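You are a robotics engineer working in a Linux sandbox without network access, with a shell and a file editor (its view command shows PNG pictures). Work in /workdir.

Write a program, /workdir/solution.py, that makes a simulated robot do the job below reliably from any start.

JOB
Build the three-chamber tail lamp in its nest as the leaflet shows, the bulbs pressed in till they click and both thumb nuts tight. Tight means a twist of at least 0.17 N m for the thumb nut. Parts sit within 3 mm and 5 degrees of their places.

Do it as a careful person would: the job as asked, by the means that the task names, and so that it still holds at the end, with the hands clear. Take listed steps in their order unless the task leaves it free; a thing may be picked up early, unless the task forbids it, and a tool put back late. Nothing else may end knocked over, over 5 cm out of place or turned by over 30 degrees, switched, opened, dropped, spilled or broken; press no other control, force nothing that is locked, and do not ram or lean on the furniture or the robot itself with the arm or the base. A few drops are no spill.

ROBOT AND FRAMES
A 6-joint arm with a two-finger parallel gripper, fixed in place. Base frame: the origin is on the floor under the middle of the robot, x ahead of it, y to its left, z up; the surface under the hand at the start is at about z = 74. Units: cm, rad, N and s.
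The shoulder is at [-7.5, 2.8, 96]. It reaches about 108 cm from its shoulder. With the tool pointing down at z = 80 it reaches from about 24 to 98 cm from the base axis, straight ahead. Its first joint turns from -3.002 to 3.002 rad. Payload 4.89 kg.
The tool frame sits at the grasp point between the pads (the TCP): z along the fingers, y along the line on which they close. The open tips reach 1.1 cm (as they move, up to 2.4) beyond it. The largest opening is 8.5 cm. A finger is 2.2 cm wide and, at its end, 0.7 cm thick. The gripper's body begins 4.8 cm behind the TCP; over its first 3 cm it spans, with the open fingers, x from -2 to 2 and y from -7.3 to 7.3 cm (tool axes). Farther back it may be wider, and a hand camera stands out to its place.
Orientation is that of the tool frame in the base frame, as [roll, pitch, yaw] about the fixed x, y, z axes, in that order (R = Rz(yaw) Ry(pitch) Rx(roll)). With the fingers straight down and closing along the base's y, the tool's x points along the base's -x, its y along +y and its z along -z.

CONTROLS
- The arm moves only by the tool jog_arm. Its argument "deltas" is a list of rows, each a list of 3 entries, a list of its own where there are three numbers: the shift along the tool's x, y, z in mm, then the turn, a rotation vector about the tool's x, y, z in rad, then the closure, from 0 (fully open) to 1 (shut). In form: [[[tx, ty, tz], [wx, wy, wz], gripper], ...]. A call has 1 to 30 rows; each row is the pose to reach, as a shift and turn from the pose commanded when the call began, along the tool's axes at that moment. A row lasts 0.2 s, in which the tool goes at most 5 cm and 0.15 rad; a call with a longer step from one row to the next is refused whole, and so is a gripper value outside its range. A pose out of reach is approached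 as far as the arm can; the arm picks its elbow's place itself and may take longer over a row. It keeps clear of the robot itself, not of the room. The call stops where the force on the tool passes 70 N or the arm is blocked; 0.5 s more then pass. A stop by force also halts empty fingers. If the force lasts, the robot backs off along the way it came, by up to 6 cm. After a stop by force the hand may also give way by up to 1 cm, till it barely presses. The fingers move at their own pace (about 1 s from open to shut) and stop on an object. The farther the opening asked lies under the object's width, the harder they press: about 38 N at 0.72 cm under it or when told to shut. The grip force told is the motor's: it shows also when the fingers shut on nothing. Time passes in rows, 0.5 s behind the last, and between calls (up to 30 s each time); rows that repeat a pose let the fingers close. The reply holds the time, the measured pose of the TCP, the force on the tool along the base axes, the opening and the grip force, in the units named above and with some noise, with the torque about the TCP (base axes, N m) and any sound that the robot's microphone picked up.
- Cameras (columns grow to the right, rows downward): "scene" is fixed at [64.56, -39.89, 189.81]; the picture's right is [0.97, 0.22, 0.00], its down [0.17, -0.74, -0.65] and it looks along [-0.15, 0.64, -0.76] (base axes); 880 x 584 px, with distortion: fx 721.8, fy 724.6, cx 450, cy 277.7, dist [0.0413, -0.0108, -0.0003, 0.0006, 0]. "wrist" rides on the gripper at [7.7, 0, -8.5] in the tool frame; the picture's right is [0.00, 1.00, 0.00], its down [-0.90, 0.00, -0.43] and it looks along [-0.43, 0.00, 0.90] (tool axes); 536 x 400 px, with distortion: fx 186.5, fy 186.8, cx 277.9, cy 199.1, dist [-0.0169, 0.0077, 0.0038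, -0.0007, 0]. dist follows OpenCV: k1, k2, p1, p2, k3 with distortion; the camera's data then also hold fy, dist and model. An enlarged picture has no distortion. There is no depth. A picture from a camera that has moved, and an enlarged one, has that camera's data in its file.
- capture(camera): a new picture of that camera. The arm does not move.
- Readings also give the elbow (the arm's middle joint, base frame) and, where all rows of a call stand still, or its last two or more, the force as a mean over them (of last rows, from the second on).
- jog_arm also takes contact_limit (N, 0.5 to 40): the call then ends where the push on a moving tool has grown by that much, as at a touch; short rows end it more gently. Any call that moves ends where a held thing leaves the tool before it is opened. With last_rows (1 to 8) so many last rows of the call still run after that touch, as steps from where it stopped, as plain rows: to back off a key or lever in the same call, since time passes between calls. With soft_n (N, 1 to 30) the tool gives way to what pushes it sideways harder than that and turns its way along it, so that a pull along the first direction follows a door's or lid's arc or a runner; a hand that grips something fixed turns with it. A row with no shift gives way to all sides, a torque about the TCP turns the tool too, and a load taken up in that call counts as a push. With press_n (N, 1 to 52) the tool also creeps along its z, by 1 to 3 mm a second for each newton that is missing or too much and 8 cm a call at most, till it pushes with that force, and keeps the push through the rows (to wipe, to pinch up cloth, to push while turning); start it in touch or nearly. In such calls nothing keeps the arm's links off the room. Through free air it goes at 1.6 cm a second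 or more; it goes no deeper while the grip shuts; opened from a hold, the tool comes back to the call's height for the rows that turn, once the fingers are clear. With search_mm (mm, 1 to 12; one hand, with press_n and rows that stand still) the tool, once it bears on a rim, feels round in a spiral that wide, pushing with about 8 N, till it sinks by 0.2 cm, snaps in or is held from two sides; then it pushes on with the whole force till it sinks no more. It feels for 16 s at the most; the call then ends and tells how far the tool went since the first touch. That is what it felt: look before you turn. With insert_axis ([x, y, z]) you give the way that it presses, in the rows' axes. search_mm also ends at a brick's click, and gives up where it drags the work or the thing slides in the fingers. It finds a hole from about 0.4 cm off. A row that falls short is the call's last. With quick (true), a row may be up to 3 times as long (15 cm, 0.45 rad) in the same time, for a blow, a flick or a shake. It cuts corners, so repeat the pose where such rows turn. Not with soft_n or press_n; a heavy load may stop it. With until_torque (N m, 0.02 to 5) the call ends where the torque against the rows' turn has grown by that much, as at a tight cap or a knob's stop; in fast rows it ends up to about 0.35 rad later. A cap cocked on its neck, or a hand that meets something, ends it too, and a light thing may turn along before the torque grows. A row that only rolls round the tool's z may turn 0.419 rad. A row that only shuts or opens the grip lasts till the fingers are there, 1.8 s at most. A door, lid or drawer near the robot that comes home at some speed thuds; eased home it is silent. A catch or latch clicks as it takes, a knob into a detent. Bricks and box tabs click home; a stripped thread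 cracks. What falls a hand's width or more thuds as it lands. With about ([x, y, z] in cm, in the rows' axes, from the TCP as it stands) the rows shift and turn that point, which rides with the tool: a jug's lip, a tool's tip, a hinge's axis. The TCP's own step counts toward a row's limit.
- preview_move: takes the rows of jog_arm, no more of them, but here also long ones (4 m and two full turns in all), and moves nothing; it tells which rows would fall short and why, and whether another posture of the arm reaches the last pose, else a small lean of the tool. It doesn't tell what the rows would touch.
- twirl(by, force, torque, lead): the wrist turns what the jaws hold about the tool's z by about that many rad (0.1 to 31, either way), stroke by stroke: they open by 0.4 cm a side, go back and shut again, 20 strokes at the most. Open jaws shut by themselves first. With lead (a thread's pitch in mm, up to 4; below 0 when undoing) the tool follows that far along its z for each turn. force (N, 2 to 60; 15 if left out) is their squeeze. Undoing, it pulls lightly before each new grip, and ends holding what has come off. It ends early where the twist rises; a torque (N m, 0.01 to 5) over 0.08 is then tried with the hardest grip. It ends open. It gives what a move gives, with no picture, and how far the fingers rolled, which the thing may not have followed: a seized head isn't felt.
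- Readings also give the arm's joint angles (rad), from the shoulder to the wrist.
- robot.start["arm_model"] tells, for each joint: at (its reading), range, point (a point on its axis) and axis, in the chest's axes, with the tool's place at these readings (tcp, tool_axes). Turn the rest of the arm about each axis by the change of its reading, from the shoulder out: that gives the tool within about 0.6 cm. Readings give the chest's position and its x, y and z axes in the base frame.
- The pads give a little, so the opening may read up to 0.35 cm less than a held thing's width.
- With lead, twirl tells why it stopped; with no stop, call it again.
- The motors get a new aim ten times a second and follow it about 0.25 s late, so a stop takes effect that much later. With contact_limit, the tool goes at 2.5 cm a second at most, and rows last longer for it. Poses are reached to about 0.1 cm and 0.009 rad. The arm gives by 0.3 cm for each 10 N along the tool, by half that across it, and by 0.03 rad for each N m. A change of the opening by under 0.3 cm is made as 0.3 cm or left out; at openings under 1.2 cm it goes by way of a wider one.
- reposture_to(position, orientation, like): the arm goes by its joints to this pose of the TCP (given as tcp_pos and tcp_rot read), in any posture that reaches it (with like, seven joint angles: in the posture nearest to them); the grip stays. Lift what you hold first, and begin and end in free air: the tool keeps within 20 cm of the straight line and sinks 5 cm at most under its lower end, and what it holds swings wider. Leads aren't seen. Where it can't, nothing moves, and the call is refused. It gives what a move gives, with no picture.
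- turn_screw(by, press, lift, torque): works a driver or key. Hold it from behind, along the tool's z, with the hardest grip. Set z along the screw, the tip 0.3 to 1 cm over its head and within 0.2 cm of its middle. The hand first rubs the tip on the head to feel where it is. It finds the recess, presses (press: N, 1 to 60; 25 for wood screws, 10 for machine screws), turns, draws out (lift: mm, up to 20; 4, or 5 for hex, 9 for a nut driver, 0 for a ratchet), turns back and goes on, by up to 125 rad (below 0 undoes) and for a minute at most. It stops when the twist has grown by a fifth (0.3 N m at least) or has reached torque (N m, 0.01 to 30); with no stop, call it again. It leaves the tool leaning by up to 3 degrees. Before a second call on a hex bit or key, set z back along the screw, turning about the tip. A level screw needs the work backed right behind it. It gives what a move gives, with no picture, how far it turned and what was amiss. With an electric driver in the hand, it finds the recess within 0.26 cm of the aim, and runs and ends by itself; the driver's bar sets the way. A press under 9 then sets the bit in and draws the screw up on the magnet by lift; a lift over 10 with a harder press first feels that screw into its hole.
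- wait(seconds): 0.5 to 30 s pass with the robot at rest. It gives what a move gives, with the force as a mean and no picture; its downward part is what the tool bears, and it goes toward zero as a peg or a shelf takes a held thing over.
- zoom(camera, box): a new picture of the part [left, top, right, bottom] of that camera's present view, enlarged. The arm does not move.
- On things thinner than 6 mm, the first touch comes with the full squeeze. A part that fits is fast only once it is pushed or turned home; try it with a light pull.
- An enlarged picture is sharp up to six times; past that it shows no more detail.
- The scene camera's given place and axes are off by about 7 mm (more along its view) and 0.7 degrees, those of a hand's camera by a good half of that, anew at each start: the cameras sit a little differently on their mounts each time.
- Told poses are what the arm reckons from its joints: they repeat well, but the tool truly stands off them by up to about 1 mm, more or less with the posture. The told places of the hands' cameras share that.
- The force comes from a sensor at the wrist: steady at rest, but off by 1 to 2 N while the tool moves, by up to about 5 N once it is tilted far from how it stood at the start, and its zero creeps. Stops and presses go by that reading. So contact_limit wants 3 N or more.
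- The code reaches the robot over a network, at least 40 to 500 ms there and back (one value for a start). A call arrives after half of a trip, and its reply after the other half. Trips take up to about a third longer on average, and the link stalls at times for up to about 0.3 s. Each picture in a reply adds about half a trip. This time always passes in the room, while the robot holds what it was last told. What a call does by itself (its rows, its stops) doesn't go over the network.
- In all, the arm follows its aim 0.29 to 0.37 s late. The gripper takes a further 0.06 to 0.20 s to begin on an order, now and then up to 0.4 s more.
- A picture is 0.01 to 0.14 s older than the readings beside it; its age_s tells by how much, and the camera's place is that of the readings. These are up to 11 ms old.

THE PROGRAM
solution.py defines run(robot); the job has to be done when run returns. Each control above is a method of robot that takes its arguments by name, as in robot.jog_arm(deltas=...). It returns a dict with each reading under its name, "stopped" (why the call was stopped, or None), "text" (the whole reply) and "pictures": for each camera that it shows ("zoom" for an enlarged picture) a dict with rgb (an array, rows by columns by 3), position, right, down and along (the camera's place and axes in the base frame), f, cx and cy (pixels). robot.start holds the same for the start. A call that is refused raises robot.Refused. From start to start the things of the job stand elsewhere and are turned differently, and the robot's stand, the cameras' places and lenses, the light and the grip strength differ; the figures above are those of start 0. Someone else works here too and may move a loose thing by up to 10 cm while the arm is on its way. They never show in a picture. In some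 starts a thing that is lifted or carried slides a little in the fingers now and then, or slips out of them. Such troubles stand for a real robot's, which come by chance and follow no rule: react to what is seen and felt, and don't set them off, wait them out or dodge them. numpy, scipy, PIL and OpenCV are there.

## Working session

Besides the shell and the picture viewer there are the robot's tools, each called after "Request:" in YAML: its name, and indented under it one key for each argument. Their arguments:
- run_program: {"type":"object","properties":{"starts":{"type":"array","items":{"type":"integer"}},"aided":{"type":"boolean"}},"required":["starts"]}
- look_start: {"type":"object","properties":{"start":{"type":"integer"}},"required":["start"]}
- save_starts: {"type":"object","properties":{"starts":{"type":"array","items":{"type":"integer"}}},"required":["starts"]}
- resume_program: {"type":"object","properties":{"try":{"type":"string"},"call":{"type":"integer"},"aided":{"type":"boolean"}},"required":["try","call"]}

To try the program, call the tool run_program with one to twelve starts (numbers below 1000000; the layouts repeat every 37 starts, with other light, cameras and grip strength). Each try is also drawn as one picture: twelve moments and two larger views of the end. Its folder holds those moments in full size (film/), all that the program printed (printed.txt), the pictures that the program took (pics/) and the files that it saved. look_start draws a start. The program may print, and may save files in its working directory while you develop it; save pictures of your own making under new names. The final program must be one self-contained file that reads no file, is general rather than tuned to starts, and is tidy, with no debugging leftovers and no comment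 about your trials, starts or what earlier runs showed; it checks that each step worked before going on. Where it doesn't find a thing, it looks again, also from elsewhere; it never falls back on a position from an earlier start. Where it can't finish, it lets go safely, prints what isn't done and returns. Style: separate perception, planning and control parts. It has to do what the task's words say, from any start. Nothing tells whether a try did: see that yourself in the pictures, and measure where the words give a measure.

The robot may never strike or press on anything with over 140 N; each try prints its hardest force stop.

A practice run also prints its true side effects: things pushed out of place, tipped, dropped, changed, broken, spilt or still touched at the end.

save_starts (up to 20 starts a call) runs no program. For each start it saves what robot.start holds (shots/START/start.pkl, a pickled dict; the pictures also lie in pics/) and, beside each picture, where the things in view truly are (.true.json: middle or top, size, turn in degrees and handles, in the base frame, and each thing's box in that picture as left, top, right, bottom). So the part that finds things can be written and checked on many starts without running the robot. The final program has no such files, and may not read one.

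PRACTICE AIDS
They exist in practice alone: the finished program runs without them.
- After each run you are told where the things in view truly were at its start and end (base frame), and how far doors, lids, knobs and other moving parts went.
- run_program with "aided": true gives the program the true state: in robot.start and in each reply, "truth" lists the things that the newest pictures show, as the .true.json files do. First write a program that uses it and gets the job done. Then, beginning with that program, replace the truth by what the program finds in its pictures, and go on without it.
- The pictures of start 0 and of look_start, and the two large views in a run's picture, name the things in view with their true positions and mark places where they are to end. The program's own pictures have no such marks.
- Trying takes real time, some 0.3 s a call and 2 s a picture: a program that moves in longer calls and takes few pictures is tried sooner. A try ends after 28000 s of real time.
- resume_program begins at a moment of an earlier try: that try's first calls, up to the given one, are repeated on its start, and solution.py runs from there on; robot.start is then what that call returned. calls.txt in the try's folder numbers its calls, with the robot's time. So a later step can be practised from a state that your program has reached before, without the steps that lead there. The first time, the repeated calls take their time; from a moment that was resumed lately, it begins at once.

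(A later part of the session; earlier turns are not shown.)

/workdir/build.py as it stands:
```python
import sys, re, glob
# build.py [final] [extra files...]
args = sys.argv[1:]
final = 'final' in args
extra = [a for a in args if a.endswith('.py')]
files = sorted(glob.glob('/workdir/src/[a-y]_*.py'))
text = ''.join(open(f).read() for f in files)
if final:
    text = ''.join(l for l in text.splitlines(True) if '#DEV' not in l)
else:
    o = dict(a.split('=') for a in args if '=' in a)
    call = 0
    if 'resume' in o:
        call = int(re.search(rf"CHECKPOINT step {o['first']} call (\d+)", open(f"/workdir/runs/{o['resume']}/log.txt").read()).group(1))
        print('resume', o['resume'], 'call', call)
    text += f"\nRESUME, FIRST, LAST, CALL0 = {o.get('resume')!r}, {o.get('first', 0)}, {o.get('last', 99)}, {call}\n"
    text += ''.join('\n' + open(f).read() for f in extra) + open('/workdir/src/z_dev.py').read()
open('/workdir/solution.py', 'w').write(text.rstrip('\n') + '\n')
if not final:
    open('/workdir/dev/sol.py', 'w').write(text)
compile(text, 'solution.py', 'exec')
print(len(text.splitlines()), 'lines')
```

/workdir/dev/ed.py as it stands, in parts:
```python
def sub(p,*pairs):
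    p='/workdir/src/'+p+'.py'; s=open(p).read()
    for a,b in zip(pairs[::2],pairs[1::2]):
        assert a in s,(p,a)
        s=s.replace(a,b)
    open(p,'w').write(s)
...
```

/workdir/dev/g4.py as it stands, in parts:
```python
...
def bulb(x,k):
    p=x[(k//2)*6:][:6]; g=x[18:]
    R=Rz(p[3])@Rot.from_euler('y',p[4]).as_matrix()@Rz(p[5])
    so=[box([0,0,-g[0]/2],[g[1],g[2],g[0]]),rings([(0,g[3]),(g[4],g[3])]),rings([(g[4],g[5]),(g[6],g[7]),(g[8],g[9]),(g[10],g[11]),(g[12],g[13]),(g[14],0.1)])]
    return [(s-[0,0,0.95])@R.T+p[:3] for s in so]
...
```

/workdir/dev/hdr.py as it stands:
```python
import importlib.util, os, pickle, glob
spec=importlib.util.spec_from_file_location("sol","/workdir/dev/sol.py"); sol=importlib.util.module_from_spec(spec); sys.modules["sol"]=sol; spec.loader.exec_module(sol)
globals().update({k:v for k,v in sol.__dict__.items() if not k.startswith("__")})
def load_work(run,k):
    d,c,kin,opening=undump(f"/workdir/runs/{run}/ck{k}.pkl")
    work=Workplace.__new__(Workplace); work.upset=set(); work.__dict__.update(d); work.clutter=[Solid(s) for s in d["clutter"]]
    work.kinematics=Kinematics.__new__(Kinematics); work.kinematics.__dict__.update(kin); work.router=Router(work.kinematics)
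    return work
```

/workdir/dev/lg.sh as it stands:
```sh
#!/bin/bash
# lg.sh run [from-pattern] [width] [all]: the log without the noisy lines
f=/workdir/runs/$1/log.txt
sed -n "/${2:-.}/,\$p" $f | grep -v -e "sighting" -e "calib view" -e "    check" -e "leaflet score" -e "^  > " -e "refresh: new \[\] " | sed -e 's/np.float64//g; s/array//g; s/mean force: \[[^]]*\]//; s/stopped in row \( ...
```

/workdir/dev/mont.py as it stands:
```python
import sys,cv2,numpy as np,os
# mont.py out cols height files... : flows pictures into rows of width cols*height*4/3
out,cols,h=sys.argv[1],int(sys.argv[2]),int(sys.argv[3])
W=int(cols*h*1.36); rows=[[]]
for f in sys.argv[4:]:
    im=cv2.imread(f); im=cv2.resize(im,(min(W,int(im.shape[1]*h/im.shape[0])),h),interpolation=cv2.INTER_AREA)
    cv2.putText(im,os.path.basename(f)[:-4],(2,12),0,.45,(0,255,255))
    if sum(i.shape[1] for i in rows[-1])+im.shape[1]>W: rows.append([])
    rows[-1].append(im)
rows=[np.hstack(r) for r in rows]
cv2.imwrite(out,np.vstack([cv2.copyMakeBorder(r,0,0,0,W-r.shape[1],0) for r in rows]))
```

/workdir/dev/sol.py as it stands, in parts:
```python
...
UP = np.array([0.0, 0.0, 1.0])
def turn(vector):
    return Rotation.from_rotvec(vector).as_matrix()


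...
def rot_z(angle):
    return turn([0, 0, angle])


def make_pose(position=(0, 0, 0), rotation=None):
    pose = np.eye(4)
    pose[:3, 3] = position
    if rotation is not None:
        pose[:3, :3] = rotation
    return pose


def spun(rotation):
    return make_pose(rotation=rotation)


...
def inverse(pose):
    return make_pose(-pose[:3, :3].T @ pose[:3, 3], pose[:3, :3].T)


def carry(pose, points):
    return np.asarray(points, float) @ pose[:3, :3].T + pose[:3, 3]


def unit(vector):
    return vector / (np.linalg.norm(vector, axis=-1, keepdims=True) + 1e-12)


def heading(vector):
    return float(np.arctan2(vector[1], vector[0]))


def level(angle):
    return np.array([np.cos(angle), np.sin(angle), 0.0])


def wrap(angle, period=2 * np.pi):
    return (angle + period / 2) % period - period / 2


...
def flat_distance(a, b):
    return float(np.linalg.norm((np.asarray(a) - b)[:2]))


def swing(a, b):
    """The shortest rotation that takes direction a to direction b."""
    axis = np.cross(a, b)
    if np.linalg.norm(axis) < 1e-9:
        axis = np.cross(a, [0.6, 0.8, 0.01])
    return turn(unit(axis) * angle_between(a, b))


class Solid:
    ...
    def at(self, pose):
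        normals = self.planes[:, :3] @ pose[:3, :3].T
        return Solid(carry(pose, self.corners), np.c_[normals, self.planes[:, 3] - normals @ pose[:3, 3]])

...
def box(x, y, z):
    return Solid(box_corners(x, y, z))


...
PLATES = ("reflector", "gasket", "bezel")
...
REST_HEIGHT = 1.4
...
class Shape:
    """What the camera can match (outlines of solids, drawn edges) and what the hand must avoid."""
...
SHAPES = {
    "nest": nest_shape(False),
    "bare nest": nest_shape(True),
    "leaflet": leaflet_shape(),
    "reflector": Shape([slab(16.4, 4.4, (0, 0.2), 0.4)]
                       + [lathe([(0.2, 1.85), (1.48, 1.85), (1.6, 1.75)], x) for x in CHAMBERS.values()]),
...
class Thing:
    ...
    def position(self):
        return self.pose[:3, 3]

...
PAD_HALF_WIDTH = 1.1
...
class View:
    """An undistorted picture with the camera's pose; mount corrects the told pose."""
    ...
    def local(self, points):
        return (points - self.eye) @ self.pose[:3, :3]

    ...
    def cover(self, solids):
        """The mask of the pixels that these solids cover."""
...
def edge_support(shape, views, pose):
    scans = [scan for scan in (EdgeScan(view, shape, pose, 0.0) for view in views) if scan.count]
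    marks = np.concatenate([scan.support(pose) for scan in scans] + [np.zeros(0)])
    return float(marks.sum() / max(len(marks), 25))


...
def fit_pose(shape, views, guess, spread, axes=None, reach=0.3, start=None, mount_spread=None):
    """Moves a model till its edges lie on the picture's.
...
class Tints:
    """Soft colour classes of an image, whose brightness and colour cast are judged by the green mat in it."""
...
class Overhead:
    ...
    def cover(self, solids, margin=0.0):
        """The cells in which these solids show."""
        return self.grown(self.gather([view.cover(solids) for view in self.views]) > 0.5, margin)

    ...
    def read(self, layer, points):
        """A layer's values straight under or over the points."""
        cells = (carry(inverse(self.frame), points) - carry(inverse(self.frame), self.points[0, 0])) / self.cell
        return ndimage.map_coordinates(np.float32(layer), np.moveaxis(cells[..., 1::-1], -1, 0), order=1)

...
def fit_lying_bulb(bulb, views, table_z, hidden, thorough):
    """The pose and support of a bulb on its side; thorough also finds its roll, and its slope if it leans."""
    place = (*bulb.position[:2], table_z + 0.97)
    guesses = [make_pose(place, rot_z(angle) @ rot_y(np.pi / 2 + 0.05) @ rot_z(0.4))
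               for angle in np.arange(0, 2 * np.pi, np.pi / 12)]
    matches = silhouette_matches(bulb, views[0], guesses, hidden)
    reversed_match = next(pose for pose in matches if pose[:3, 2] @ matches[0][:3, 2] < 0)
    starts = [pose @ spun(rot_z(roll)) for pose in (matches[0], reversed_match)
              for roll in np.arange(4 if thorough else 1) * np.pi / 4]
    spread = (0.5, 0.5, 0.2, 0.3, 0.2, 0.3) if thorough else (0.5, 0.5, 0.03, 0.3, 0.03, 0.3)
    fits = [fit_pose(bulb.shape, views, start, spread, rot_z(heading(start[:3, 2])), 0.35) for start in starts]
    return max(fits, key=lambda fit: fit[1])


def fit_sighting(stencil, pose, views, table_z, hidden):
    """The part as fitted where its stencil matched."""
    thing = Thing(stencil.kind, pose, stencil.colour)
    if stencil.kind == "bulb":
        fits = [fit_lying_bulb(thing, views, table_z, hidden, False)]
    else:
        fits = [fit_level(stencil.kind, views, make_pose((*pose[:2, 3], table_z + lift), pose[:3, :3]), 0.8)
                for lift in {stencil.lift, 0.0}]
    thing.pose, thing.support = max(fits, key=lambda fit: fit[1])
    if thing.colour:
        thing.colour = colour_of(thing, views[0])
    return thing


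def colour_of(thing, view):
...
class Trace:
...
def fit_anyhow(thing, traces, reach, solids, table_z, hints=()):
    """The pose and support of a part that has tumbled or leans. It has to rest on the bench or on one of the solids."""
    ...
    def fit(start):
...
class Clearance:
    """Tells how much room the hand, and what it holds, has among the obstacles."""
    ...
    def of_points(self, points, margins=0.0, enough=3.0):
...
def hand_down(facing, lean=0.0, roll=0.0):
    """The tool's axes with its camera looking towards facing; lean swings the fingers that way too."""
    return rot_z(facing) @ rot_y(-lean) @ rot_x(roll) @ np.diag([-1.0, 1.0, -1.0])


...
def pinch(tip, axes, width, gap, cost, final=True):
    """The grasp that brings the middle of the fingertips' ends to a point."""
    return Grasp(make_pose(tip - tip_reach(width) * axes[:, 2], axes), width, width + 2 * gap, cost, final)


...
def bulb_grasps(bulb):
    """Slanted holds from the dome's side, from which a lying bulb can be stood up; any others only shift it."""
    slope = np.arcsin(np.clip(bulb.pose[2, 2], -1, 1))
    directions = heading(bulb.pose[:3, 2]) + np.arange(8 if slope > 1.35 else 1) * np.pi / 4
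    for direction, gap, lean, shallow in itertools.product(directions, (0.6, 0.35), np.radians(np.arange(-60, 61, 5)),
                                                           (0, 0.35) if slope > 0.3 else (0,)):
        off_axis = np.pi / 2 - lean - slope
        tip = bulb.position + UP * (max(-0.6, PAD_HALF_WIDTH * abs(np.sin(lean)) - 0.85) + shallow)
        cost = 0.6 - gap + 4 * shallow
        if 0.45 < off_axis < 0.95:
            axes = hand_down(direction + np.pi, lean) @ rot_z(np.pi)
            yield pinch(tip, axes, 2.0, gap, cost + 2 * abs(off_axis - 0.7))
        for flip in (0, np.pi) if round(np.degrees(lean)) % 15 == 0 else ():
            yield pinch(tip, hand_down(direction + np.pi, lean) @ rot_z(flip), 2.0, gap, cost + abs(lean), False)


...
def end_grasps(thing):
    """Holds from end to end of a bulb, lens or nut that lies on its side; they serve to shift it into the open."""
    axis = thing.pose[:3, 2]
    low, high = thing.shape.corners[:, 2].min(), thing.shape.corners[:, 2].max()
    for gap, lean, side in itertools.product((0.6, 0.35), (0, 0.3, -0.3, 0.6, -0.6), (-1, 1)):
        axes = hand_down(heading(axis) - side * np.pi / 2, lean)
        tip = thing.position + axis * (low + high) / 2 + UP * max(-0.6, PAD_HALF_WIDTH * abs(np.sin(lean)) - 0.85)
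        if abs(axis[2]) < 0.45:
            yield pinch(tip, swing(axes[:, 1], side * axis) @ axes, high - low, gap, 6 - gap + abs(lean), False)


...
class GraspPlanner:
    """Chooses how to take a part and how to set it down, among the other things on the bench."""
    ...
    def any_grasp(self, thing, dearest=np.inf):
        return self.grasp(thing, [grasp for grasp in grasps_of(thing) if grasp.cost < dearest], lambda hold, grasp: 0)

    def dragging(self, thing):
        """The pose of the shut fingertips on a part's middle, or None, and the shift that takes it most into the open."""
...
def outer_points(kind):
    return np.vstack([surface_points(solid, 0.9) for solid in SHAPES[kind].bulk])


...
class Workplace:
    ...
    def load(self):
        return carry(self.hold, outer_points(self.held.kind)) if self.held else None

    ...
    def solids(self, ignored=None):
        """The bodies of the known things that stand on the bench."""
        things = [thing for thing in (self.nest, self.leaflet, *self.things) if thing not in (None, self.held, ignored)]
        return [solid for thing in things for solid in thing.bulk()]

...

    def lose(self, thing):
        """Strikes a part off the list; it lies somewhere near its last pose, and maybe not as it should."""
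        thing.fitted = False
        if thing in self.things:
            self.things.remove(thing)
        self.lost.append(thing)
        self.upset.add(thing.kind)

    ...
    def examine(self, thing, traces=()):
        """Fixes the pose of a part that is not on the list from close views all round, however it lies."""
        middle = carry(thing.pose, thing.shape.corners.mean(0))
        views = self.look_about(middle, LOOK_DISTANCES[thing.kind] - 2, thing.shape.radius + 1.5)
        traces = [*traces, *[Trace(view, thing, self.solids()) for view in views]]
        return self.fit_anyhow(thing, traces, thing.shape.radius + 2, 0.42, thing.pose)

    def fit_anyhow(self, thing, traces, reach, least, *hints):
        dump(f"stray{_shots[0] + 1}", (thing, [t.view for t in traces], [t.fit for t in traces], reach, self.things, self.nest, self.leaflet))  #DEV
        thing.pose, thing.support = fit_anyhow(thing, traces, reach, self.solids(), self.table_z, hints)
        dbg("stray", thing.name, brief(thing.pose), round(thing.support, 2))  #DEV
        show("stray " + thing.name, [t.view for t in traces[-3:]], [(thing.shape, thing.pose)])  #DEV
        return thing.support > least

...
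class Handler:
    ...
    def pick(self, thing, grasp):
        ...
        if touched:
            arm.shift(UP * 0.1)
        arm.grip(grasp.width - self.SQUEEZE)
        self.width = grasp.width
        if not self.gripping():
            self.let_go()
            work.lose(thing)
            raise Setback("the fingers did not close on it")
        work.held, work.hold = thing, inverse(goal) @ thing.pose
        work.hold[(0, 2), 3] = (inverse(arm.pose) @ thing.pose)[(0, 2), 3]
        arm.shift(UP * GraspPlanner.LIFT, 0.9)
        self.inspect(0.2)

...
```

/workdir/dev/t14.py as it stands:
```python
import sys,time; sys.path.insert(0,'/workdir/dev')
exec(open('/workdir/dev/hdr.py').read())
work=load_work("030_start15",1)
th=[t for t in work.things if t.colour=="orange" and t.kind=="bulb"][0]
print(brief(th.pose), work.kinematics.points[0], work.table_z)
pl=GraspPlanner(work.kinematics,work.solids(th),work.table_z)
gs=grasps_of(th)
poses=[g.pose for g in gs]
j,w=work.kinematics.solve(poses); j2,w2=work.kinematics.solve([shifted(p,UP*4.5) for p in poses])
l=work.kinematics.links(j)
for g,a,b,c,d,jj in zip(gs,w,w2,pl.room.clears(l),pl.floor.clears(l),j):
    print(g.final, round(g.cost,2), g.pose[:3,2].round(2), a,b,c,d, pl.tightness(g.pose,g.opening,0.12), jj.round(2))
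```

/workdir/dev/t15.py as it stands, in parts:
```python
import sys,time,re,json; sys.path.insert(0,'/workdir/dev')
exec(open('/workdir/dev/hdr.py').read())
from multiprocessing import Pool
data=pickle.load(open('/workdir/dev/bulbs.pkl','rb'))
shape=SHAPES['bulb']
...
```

```bash
cd /workdir && cat dev/ed.py && cat > /tmp/e1.py <<'E'
exec(open('/workdir/dev/ed.py').read())
sub('c_find','''    fits = [fit_pose(bulb.shape, views, start, spread, rot_z(heading(start[:3, 2])), 0.35) for start in starts]
    return max(fits, key=lambda fit: fit[1])
''','''    fits = [fit_pose(bulb.shape, views, start, spread, rot_z(heading(start[:3, 2])), 0.35) for start in starts]
    pose, support = max(fits, key=lambda fit: fit[1])
    return fit_roll(pose, views) if thorough else (pose, support)


def fit_roll(pose, views):
    """A bulb's pose and support with the roll at which its blade's edges and area match best."""
    shape = SHAPES["bulb"]
    blade = Shape(shape.solids[:1], bulk=shape.solids)
    poses = [pose @ spun(rot_z(roll)) for roll in np.arange(45) * np.pi / 45]
    scores = np.array([edge_support(blade, views, rolled) for rolled in poses])
    for view in views:
        tints = Tints(view.smooth)
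        hidden = view.cover([*view.blockers, *[solid.at(pose) for solid in shape.solids[1:]]])
        stuff = (1 - 2 * tints.mat - 2 * tints.blue) * ~hidden * (view.local(pose[:3, 3])[2] / view.focal[0]) ** 2
        scores += [0.4 * stuff[view.cover([blade.solids[0].at(rolled)])].sum() for rolled in poses]
    return fit_pose(shape, views, poses[scores.argmax()], (0.1, 0.1, 0.1, 0.05, 0.05, 0.05), reach=0.08)
''')
sub('f_job','''        return self.fit_anyhow(thing, traces, thing.shape.radius + 2, 0.42, thing.pose)
''','''        if not self.fit_anyhow(thing, traces, thing.shape.radius + 2, 0.42, thing.pose):
            return False
        if thing.kind == "bulb":
            thing.pose, thing.support = fit_roll(thing.pose, views)
        return True
''')
E
python3 /tmp/e1.py && python3 build.py && cat > dev/t16.py <<'E'
import sys,time,re,json; sys.path.insert(0,'/workdir/dev')
exec(open('/workdir/dev/hdr.py').read())
from multiprocessing import Pool
data=pickle.load(open('/workdir/dev/bulbs.pkl','rb'))
shape=SHAPES['bulb']
def logged(d):
    z=unit(d['z']); h=np.radians(d['h']); n=level(h+np.pi/2); x=unit(np.cross(n,z)); x*=np.sign(x@level(h))
    return make_pose(d['pos'],np.c_[x,np.cross(z,x),z])
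def one(d):
    views=[View(p,d['mount']) for p in d['pics']]
    pose=logged(d); t=time.process_time()
    p,s=fit_lying_bulb(Thing('bulb',pose,d['colour']),views,d['tz'],[],True)
    rel=inverse(pose)@p
    roll=np.degrees(wrap(2*heading(rel[:3,0]))/2)
    return abs(roll)>2.5 or np.linalg.norm(rel[:3,3])>0.06, f"{d['run']} {d['name'][2:5]} roll {roll:.1f} shift {rel[:3,3].round(2)} z {rel[:3,2].round(2)} sup {edge_support(shape,views,pose):.2f}->{s:.2f} {time.process_time()-t:.1f}s"
for f,l in Pool(2).map(one,data):
    if f: print(l)
E
python3 dev/t16.py
```

```text
def sub(p,*pairs):
    p='/workdir/src/'+p+'.py'; s=open(p).read()
    for a,b in zip(pairs[::2],pairs[1::2]):
        assert a in s,(p,a)
        s=s.replace(a,b)
    open(p,'w').write(s)
def cut(p,start,end,new):
    p='/workdir/src/'+p+'.py'; s=open(p).read()
    a=s.index(start); b=s.index(end,a+1) if end else len(s)
    open(p,'w').write(s[:a]+new+s[b:])
2517 lines
028_start10 014 roll -2.6 shift [ 0.01 -0.01  0.  ] z [-0.    0.01  1.  ] sup 0.95->0.94 0.4s
028_start11 012 roll 72.7 shift [-0.74  1.29  0.55] z [ 0.93 -0.36  0.07] sup 0.22->0.24 0.5s
028_start5 006 roll 0.6 shift [0.07 0.01 0.01] z [0.04 0.01 1.  ] sup 0.38->0.41 0.5s
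028_start5 019 roll -3.0 shift [0. 0. 0.] z [0. 0. 1.] sup 0.87->0.93 0.4s
028_start9 022 roll 10.9 shift [ 0. -0. -0.] z [-0. -0.  1.] sup 0.79->0.89 0.4s
030_start12 006 roll 3.1 shift [-0.01  0.01  0.  ] z [-0.   -0.01  1.  ] sup 0.88->0.88 0.4s
030_start12 018 roll -3.7 shift [-0.  0.  0.] z [-0.  0.  1.] sup 0.84->0.86 0.4s
030_start17 010 roll 43.5 shift [ 0.    0.   -0.01] z [ 0. -0.  1.] sup 0.80->0.82 0.4s
030_start19 006 roll -29.9 shift [ 0. -0. -0.] z [0. 0. 1.] sup 0.83->0.90 0.4s
030_start5 006 roll 78.0 shift [0.03 0.22 0.07] z [-0.02 -0.01  1.  ] sup 0.36->0.39 0.4s
030_start5 019 roll -4.8 shift [-0. -0. -0.] z [0. 0. 1.] sup 0.85->0.92 0.4s
```

```bash
cd /workdir && cat > dev/t17.py <<'E'
import sys,time; sys.path.insert(0,'/workdir/dev')
exec(open('/workdir/dev/hdr.py').read())
from multiprocessing import Pool
sol.dbg=lambda *a:None
def one(run):
    work=load_work(run,0); rng=np.random.default_rng(3); out=[]
    room=Clearance(work.solids(),-np.inf)
    real=[t for t in work.things if t.kind in("bulb","nut","lens")]
    far=max(flat_distance(t.position,work.kinematics.points[0]) for t in real)
    n=0
    while n<40:
        src=real[rng.integers(len(real))]; kind=src.kind
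        p=src.position+rng.uniform(3,10)*level(rng.uniform(0,6.28))
        th=Thing(kind,make_pose(p,rot_z(rng.uniform(0,6.28))@src.pose[:3,:3]))
        room=Clearance(work.solids(src),-np.inf)
        gap=room.of_points(carry(th.pose,outer_points(kind)))
        if gap<0.8: continue
        n+=1
        pl=GraspPlanner(work.kinematics,work.solids(src),work.table_z)
        g=pl.any_grasp(th)
        if g is None:
            d=pl.dragging(th)[0] is not None
            out.append(f"{kind} r{flat_distance(p,work.kinematics.points[0]):.0f} gap{gap:.1f} {'drag' if d else 'NONE'} {carry(inverse(work.nest.pose),p)[:2].round(0)}")
    return run,round(far),out
runs=[f"030_start{i}" for i in (5,7,12,13,14,15,16,17,18,19)]+[f"028_start{i}" for i in (0,8,9,10,11)]
for r in Pool(2).map(one,runs): print(*r)
E
time python3 dev/t17.py
```

```text
030_start5 92 []
030_start7 89 []
030_start12 96 []
030_start13 101 ['lens r106 gap3.0 NONE [29. 32.]', 'lens r107 gap2.9 NONE [28. 33.]']
030_start14 92 []
030_start15 95 []
030_start16 85 []
030_start17 92 ['nut r91 gap0.9 NONE [14. 20.]']
030_start18 78 []
030_start19 91 []
028_start0 94 []
028_start8 74 []
028_start9 88 ['bulb r95 gap3.0 NONE [-40.  24.]']
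028_start10 83 []
028_start11 86 []
real	1m1.455s
user	1m50.899s
sys	0m4.163s
```

```bash
cd /workdir && cat > /tmp/e2.py <<'E'
exec(open('/workdir/dev/ed.py').read())
sub('d_plan2','''    for gap, lean, side in itertools.product((0.6, 0.35), (0, 0.3, -0.3, 0.6, -0.6), (-1, 1)):
        axes = hand_down(heading(axis) - side * np.pi / 2, lean)
        tip = thing.position + axis * (low + high) / 2 + UP * max(-0.6, PAD_HALF_WIDTH * abs(np.sin(lean)) - 0.85)
        if abs(axis[2]) < 0.45:
            yield pinch(tip, swing(axes[:, 1], side * axis) @ axes, high - low, gap, 6 - gap + abs(lean), False)
''','''    for gap, lean, side, shallow in itertools.product((0.6, 0.3), np.arange(-5, 6) * 0.15, (-1, 1), (0, 0.3)):
        axes = hand_down(heading(axis) - side * np.pi / 2, lean)
        depth = max(-0.6, PAD_HALF_WIDTH * abs(np.sin(lean)) - 0.85) + shallow
        if abs(axis[2]) < 0.45:
            yield pinch(thing.position + axis * (low + high) / 2 + UP * depth, swing(axes[:, 1], side * axis) @ axes,
                        high - low, gap, 6 - gap + abs(lean) + 4 * shallow, False)
''','''        for flip in (0, np.pi) if round(np.degrees(lean)) % 15 == 0 else ():
            yield pinch(tip, hand_down(direction + np.pi, lean) @ rot_z(flip), 2.0, gap, cost + abs(lean), False)
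''','''        for flip, roll in itertools.product((0, np.pi), (0, 0.2, -0.2)) if round(np.degrees(lean)) % 15 == 0 else ():
            axes = turn(roll * level(direction)) @ hand_down(direction + np.pi, lean) @ rot_z(flip)
            yield pinch(tip + UP * 1.3 * abs(roll), axes, 2.0, gap, cost + abs(lean) + 15 * abs(roll), False)
''')
E
python3 /tmp/e2.py && python3 build.py && python3 dev/t14.py | grep -v " inf " | grep "True True True True" | cut -c1-150
```

```text
2519 lines
False 7.05 [-0.21  0.38 -0.9 ] True True True True 0.862320894607997 [1.24 1.19 0.8  2.31 1.24 2.45]
False 6.9 [-0.15  0.25 -0.95] True True True True 0.800377276299578 [1.27 1.26 0.59 2.06 1.35 2.44]
False 6.9 [-0.15  0.25 -0.95] True True True True 0.800377276299578 [ 1.27  1.26  0.58  2.05  1.35 -0.7 ]
False 7.05 [-0.21  0.38 -0.9 ] True True True True 0.862320894607997 [ 1.24  1.19  0.79  2.3   1.24 -0.7 ]
False 7.5 [-0.26  0.5  -0.82] True True True True 0.8500396664096275 [1.21 1.16 0.94 2.53 1.14 2.47]
False 7.35 [-0.21  0.38 -0.9 ] True True True True 0.7891664063036916 [1.24 1.19 0.8  2.31 1.24 2.45]
False 6.0 [-0.15  0.25 -0.95] True True True True 0.7825399983303629 [1.27 1.26 0.59 2.06 1.35 2.44]
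False 7.2 [-0.15  0.25 -0.95] True True True True 0.7038795348864244 [1.27 1.26 0.59 2.06 1.35 2.44]
False 6.0 [-0.15  0.25 -0.95] True True True True 0.7177524256092329 [ 1.27  1.27  0.58  2.05  1.35 -0.7 ]
False 7.2 [-0.15  0.25 -0.95] True True True True 0.7038795348864244 [ 1.27  1.26  0.58  2.05  1.35 -0.7 ]
False 6.15 [-0.21  0.38 -0.9 ] True True True True 0.8159077978470097 [ 1.24  1.2   0.79  2.3   1.24 -0.7 ]
False 7.35 [-0.21  0.38 -0.9 ] True True True True 0.7891664063036916 [ 1.24  1.19  0.79  2.3   1.24 -0.7 ]
False 7.5 [-0.26  0.5  -0.82] True True True True 0.8500396664096275 [ 1.21  1.17  0.93  2.53  1.14 -0.68]
```

```bash
cd /workdir && cat > /tmp/e3.py <<'E'
exec(open('/workdir/dev/ed.py').read())
sub('d_plan2','np.arange(-5, 6) * 0.15','np.arange(-4, 5) * 0.15','''        if abs(axis[2]) < 0.45:
            yield pinch(thing.position + axis''','''        if abs(axis[2]) < 0.45 and depth < -0.2:
            yield pinch(thing.position + axis''')
E
python3 /tmp/e3.py && python3 build.py && dev/lg.sh 030_start18 "CHECKPOINT step 3" 200 | head -24; echo; dev/lg.sh 030_start14 "CHECKPOINT step 8" 260 | sed -n '10,36p'; echo;  dev/lg.sh 030_start19 "CHECKPOINT step 10" 200 | head -50
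```

```text
2519 lines
CHECKPOINT step 3 call 163
located clear bulb [41.084 69.336 75.03 ] z[-0.373 0.926 -0.063] h-149.49 0.82
pick clear bulb [40.504 70.774 76.735] z[ 0.24 -0.596 -0.766] h-68.03 open 3.2 final True cost 0.47207945660011874
pre-grasp [41.117 69.353 75.038] z[-0.374 0.926 -0.059] h-149.94 0.89 moved [0.033 0.017 0.008]
 #173 t303.0 jog_a19 {'cl': 5} [40.54, 70.71, 76.75] F [0.6, 0.5, -0.6] w 3.24 0.1
 TRUTH clear wedge bulb [41.3, 68.9, 79.5] yaw 28.0 tilt 93
 held steady 0.84 [0.057 0.09 0.005] [-0.002 -0.004 -0.025]
 held loose 0.89 [0.028 0.087 0.056] [-0.018 -0.015 -0.031]
in hand clear bulb 0.84 
SETBACK clear bulb at +6 cm there is no clear way
 TRUTH clear wedge bulb [41.3, 68.9, 85.3] yaw 28.0 tilt 93
 #177 t312.0 jog_a21 {'cl': 15} [40.56, 70.8, 87.03] F [0.0, 0.0, -1.6] w 1.92 16.3
 TRUTH clear wedge bulb [53.2, 37.5, 81.9] yaw 137.0 tilt 1
 held steady 0.77 [-0.002 0.003 0.003] [-0.003 0. -0.002]
 held loose 0.8 [-0.028 -0.003 0.047] [-0.019 -0.004 -0.006]
in hand clear bulb 0.77 
 TRUTH clear wedge bulb [53.1, 37.4, 81.4] yaw 137.0 tilt 1
 TRUTH clear wedge bulb [53.0, 37.4, 79.9] yaw 137.0 tilt 1
 TRUTH clear wedge bulb [53.0, 37.5, 79.1] yaw 137.0 tilt 1
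 #184 t327.6 jog_a16 {'cl': 4} [52.3, 39.18, 81.01] F [0.4, 1.0, -0.9] w 1.92 16.6
lowered to 0.322 force [ 0.4 1. -0.9] [-0.07, -0.12, -0.13]
 TRUTH clear wedge bulb [53.0, 37.5, 78.8] yaw 135.0 tilt 0
 #190 t342.4 jog_a30 {'cl': 4} [53.06, 37.61, 83.02] F [-0.4, -1.2, 1.1] w 0.0 33.3 TOUCH
touch at 0.137

 TRUTH lamp bezel [48.9, 48.9, 82.9] yaw -45.0 tilt 1
 held steady 0.84 [-0.032 -0.032 0.001] [-0.001 0.004 0.002]
 held loose 0.84 [-0.036 -0.036 0. ] [-0.007 0.005 0.002]
in hand bezel 0.84 
 TRUTH lamp bezel [48.8, 48.8, 82.2] yaw -45.0 tilt 0
 TRUTH lamp bezel [48.8, 48.9, 81.0] yaw -45.0 tilt 1
 #345 t717.1 jog_a25 {'cl': 4} [48.81, 48.83, 82.47] F [-0.2, 1.6, 0.3] w 5.61 29.0 TOUCH
lowered to 2.627 force [-0.2 1.6 0.3] [-0.19, -0.01, 0.01]
 TRUTH lamp bezel [48.9, 48.9, 80.3] yaw -45.0 tilt 0
 #346 t720.2 jog_a8 {'press_n': 4, 'search_mm': 3} [48.91, 48.84, 81.82] F [-0.1, 0.6, -0.2] w 5.61 29.1 the tool went since the first touch: [0.04, 0.01, -0.68] stopped in row 8: it sank and bears again, or is held from two sides; the commanded pose is now th
searched 1.978 [0.053 0.063]
SETBACK bezel at +0 cm it does not go into its seat
 TRUTH lamp bezel [49.0, 48.9, 85.5] yaw -45.0 tilt 0
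 #347 t724.9 jog_a19 {'cl': 15} [48.95, 48.87, 87.02] F [0.3, 1.8, -1.6] w 5.61 28.8
 held steady 0.85 [ 0.007 -0.001 0.002] [-0.001 0. -0. ]
 held loose 0.85 [ 0.004 -0.004 0.008] [-0.007 0. 0. ]
in hand bezel 0.85 
 TRUTH lamp bezel [48.8, 48.8, 79.9] yaw -45.0 tilt 1
 #351 t734.6 jog_a26 {'cl': 4} [48.79, 48.78, 81.41] F [0.1, 1.4, 0.0] w 5.61 28.4
lowered to 1.566 force [0.1 1.4 0. ] [-0.17, 0.05, 0.0]
 TRUTH lamp bezel [48.9, 48.8, 78.3] yaw -45.0 tilt 1
 #352 t738.4 jog_a13 {'cl': 4} [48.87, 48.8, 79.86] F [0.3, 1.7, 0.2] w 5.61 28.7 TOUCH
lowered to 0.015 force [0.3 1.7 0.2] [-0.18, 0.01, 0.02]
sits bezel [ 0.036 0.136 -0.06 ] z[0.001 0.01 1. ] h0.06 0.71 0.19
 #361 t754.1 wait0 {'seconds': 0.5} [55.27, 38.35, 96.29] F [-0.4, 2.4, 0.1] w 8.53 0.1 
CHECKPOINT step 9 call 361
located nut [65.573 13.44 74.019] z[-0. -0.001 1. ] h-47.51 0.98

CHECKPOINT step 10 call 483
located nut [93.185 27.601 74.049] z[-0. -0. 1.] h-39.13 0.76
pick nut [92.876 27.518 77.041] z[ 0.239 0.064 -0.969] h-165.00 open 3.7399999999999998 final False cost 0.5000310261794291
pre-grasp [93.152 27.59 74.036] z[0.003 0.003 1. ] h-40.37 0.78 moved [-0.033 -0.011 -0.013]
 #491 t1079.2 jog_a20 {'cl': 5} [92.87, 27.54, 76.95] F [-0.5, 0.9, -0.3] w 3.75 0.0
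 TRUTH thumb nut [93.1, 27.6, 79.3] yaw 63.0 tilt 0
 held steady 0.92 [-0.011 -0.033 0.001] [0. 0.005 0.005]
 held loose 0.91 [ 0.015 -0.035 -0.022] [0.003 0.023 0.004]
in hand nut 0.92 
park [65.232 18.775 74.051] z[-0. -0. 1.] h-54.41
 TRUTH thumb nut [65.2, 18.7, 77.5] yaw 49.0 tilt 1
 held steady 0.92 [ 0.001 -0.003 0.001] [ 0. 0.004 -0. ]
 held loose 0.9 [ 0.014 -0.005 -0.009] [0.002 0.013 0.001]
in hand nut 0.92 
 TRUTH thumb nut [65.1, 18.8, 77.1] yaw 49.0 tilt 1
 TRUTH thumb nut [65.2, 18.8, 75.3] yaw 49.0 tilt 1
 #499 t1094.3 jog_a16 {'cl': 4} [64.86, 18.83, 77.41] F [-0.7, -0.2, -0.1] w 2.35 25.1 TOUCH
lowered to 0.438 force [-0.7 -0.2 -0.1] [0.04, -0.07, 0.05]
located nut [65.127 18.682 74.46 ] z[ 0.001 -0.002 1. ] h-58.46 1.0
pick nut [64.905 18.449 77.452] z[ 0.173 0.177 -0.969] h-135.04 open 3.7399999999999998 final False cost 0.5025569187592817
pre-grasp [65.131 18.676 74.446] z[0.003 0.003 1. ] h-60.24 0.83 moved [ 0.004 -0.006 -0.014]
 #509 t1112.2 jog_a19 {'cl': 5} [64.89, 18.46, 77.49] F [-0.8, -0.1, 0.1] w 3.75 0.0
 TRUTH thumb nut [65.1, 18.7, 79.8] yaw 49.0 tilt 0
 held steady 0.92 [-0.057 -0.031 -0.001] [0. 0.003 0.004]
 held loose 0.91 [-0.038 -0.032 -0.02 ] [0.001 0.013 0.003]
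in hand nut 0.92 
park [62.829 22.594 74.051] z[-0. 0. 1.] h-163.71
 TRUTH thumb nut [62.8, 22.7, 77.5] yaw -53.0 tilt 1
 held steady 0.92 [ 0.007 0. -0.007] [0.001 0. 0.001]
 held loose 0.94 [ 0.04 -0.003 -0.047] [ 0.003 0.008 -0. ]
in hand nut 0.92 
 TRUTH thumb nut [62.7, 22.6, 77.1] yaw -53.0 tilt 1
 TRUTH thumb nut [62.9, 22.6, 74.9] yaw -53.0 tilt 1
 #519 t1129.9 jog_a16 {'cl': 4} [62.69, 22.97, 77.11] F [-0.7, -0.4, -1.2] w 2.35 31.8
lowered to 0.033 force [-0.7 -0.4 -1.2] [0.04, -0.09, 0.08]
located nut [62.894 22.578 74.038] z[0.004 0.004 1. ] h-157.98 1.0
pick nut [62.905 22.588 76.835] z[-0.004 -0.003 -1. ] h120.00 open 3.7399999999999998 final True cost 0.008974884174956307
pre-grasp [62.9 22.593 74.029] z[-0.003 0.005 1. ] h-155.39 0.78 moved [ 0.007 0.015 -0.009]
 #529 t1148.8 jog_a19 {'cl': 5} [62.87, 22.56, 76.82] F [0.1, 0.5, -0.2] w 3.75 0.1
 TRUTH thumb nut [62.8, 22.6, 79.4] yaw -52.0 tilt 0
 held steady 0.88 [-0.017 -0.055 0.002] [-0. 0.001 -0.009]
 held loose 0.9 [-0.01 -0.054 -0.003] [ 0.002 0.004 -0.01 ]
in hand nut 0.88 
 TRUTH thumb nut [64.1, 33.4, 82.3] yaw 27.0 tilt 0
 held steady 0.9 [ 0.006 0.001 -0. ] [-0. 0.001 -0.006]
 held loose 0.89 [ 0.025 0.004 -0.012] [-0.003 0.012 -0.006]
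in hand nut 0.9 
 TRUTH thumb nut [64.2, 33.4, 81.8] yaw 27.0 tilt 0
 TRUTH thumb nut [64.1, 33.4, 81.1] yaw 28.0 tilt 0
 TRUTH thumb nut [64.1, 33.4, 80.2] yaw 27.0 tilt 0
```

```bash
cd /workdir && python3 -c "
import json,glob
for f in glob.glob('shots/19/pics/*scene*.true.json')+glob.glob('shots/19/*scene*.true.json'):
    for t in json.load(open(f)):
        if 'rest' in t['name']: print(t)
"; sed -n 208,262p src/c_find.py | sed -n '14,80p'; ls runs/030_start19/ov* | tail -22 | xargs -n1 basename | tr '\n' ' '
```

```text
def still_there(thing, views):
    """Whether the views bear out that the part lies where it did."""
    if not views:
        return True
    pose, support = fit_pose(thing.shape, views, thing.pose, (0.15, 0.15, 0.03, 0.01, 0.01, 0.03), reach=0.25)
    dbg("    check", thing.name, round(support, 2), round(flat_distance(pose[:3, 3], thing.position), 2))  #DEV
    return support > 0.5 and flat_distance(pose[:3, 3], thing.position) < 0.4


def find_things(chart, table_z, known=()):
    """The parts that the chart shows on the bench besides the known ones, and solids for whatever else is there."""
    free = chart.bench() & ~chart.cover([solid for thing in known for solid in thing.bulk()], 0.3)
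    things = []
    for group in STENCILS:
        sightings = []
        hidden = [solid for thing in (*known, *things) for solid in thing.bulk()]
        for stencil in group:
            tint = getattr(chart.tints, stencil.tint) * free
            if tint.sum() * chart.cell ** 2 < 0.25 * stencil.length * stencil.width:
                continue
            for score, pose in chart.matches(np.where(chart.valid, tint, 0.25), stencil, 0.42):
                views = best_views(chart.views, pose[:3, 3])
                if views:
                    thing = fit_sighting(stencil, pose, views, table_z, hidden)
                    dbg("    sighting", thing.name, brief(thing.pose), round(score, 2), round(thing.support, 2))  #DEV
                    sightings.append((score + thing.support, thing))
        for merit, thing in sorted(sightings, key=lambda each: -each[0]):
            area = chart.cover(thing.bulk())
            if merit > 1.2 and thing.support > 0.45 and (area & free).sum() > 0.6 * area.sum():
                things.append(thing)
                free &= ~chart.grown(area, 0.3)
    return things, find_clutter(chart, free, table_z)


def find_clutter(chart, free, table_z):
    """Prisms over the patches that are not mat: the rests, the bin, or a part in an odd position."""
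    stuff = cv2.morphologyEx(np.uint8(free & (chart.tints.mat < 0.3)), cv2.MORPH_OPEN, np.ones((3, 3)))
    depth = cv2.distanceTransform(stuff, cv2.DIST_L2, 3) * chart.cell
    labels, count = ndimage.label(stuff)
    solids = []
ov049_sits.jpg ov050_locate_bezel.jpg ov051_pre_bezel.jpg ov052_held_bezel.jpg ov053_held_bezel.jpg ov054_sits.jpg ov055_locate_nut.jpg ov056_pre_nut.jpg ov057_held_nut.jpg ov058_held_nut.jpg ov059_locate_nut.jpg ov060_pre_nut.jpg ov061_held_nut.jpg ov062_held_nut.jpg ov063_locate_nut.jpg ov064_pre_nut.jpg ov065_held_nut.jpg ov066_held_nut.jpg ov067_locate_nut.jpg ov068_pre_nut.jpg ov069_held_nut.jpg ov070_held_nut.jpg Traceback (most recent call last):
  File "<string>", line 5, in <module>
    if 'rest' in t['name']: print(t)
                 ~^^^^^^^^
TypeError: string indices must be integers, not 'str'
```

```bash
cd /workdir && grep -n "def find_clutter" -A24 src/c_find.py | tail -19; python3 dev/mont.py dev/v.png 3 300 runs/030_start19/ov050* runs/030_start19/ov052* runs/030_start19/ov062* runs/030_start19/ov063* runs/030_start19/ov064* runs/030_start19/ov065*
```

```text
263-    for label in range(1, count + 1):
264-        patch = labels == label
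265-        if patch.sum() * chart.cell ** 2 > 0.4:
266-            height = np.clip(2 * depth[patch].max() + 0.3, REST_HEIGHT, 8)
267-            if height < 4.8 and (chart.tints.yellow + chart.tints.blue)[patch].mean() > 0.5:
268-                height = REST_HEIGHT
269-            rim = chart.points[patch][:, :2]
270-            solids.append(Solid([(x, y, table_z + z) for x, y in rim[ConvexHull(rim).vertices] for z in (0, height)]))
271-    return solids
272-
273-
274-def find_nest(view, around, half):
275-    """The nest's rough pose, from its orange, red and white sockets in a row on black; None if unseen."""
276-    top = TABLE_Z + NEST_THICKNESS + SOCKET_TOP - 0.3
277-    chart = Overhead([view], make_pose((around[0], around[1], top)), (half, half), 0.25)
278-    tints = chart.tints
279-
280-    def spots(layer):
281-        smooth = cv2.GaussianBlur(layer * chart.valid, (0, 0), 2)
```

View /workdir/dev/v.png

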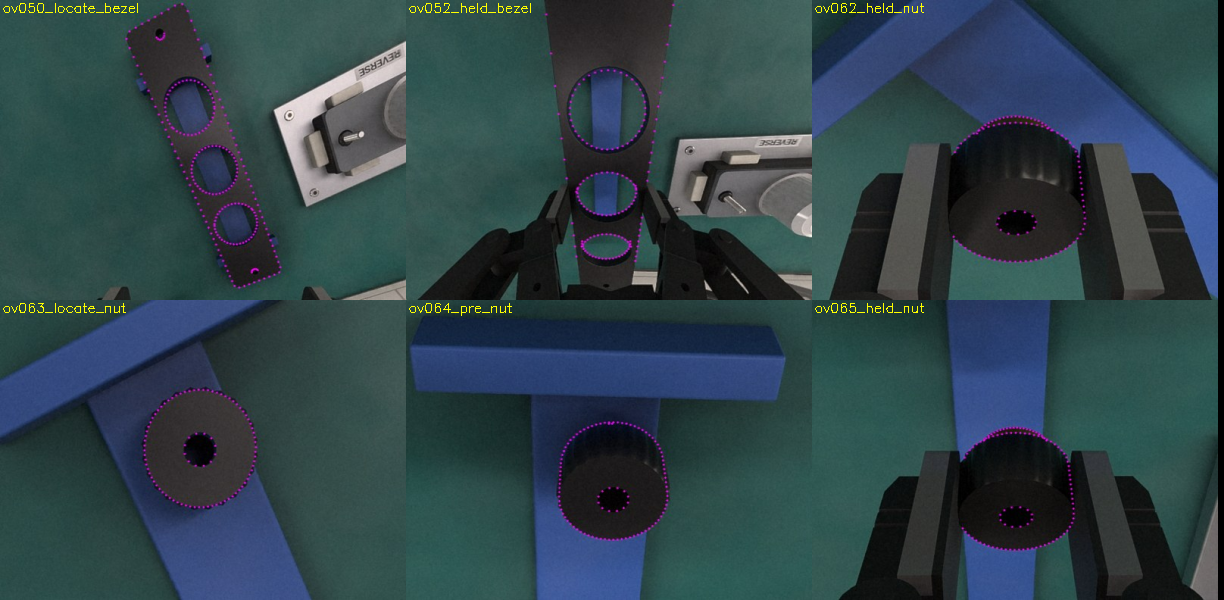

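```bash
cd /workdir && cat > /tmp/e4.py <<'E'
exec(open('/workdir/dev/ed.py').read())
sub('f_job','''    def lose(self, thing):''','''    def uncover(self, thing):
        """A part that is lifted from a rest leaves that rest standing where the part hid it."""
        if thing.kind in PLATES and abs(thing.position[2] - self.table_z - REST_HEIGHT) < 0.4:
            self.clutter.append(box((-10, 10), (-3.5, 3.5), (-REST_HEIGHT, 0)).at(thing.pose))

    def lose(self, thing):''')
sub('g_handle','''        work.held, work.hold = thing, inverse(goal) @ thing.pose
''','''        work.uncover(thing)
        work.held, work.hold = thing, inverse(goal) @ thing.pose
''')
E
python3 /tmp/e4.py && python3 build.py
```

```text
2525 lines
```

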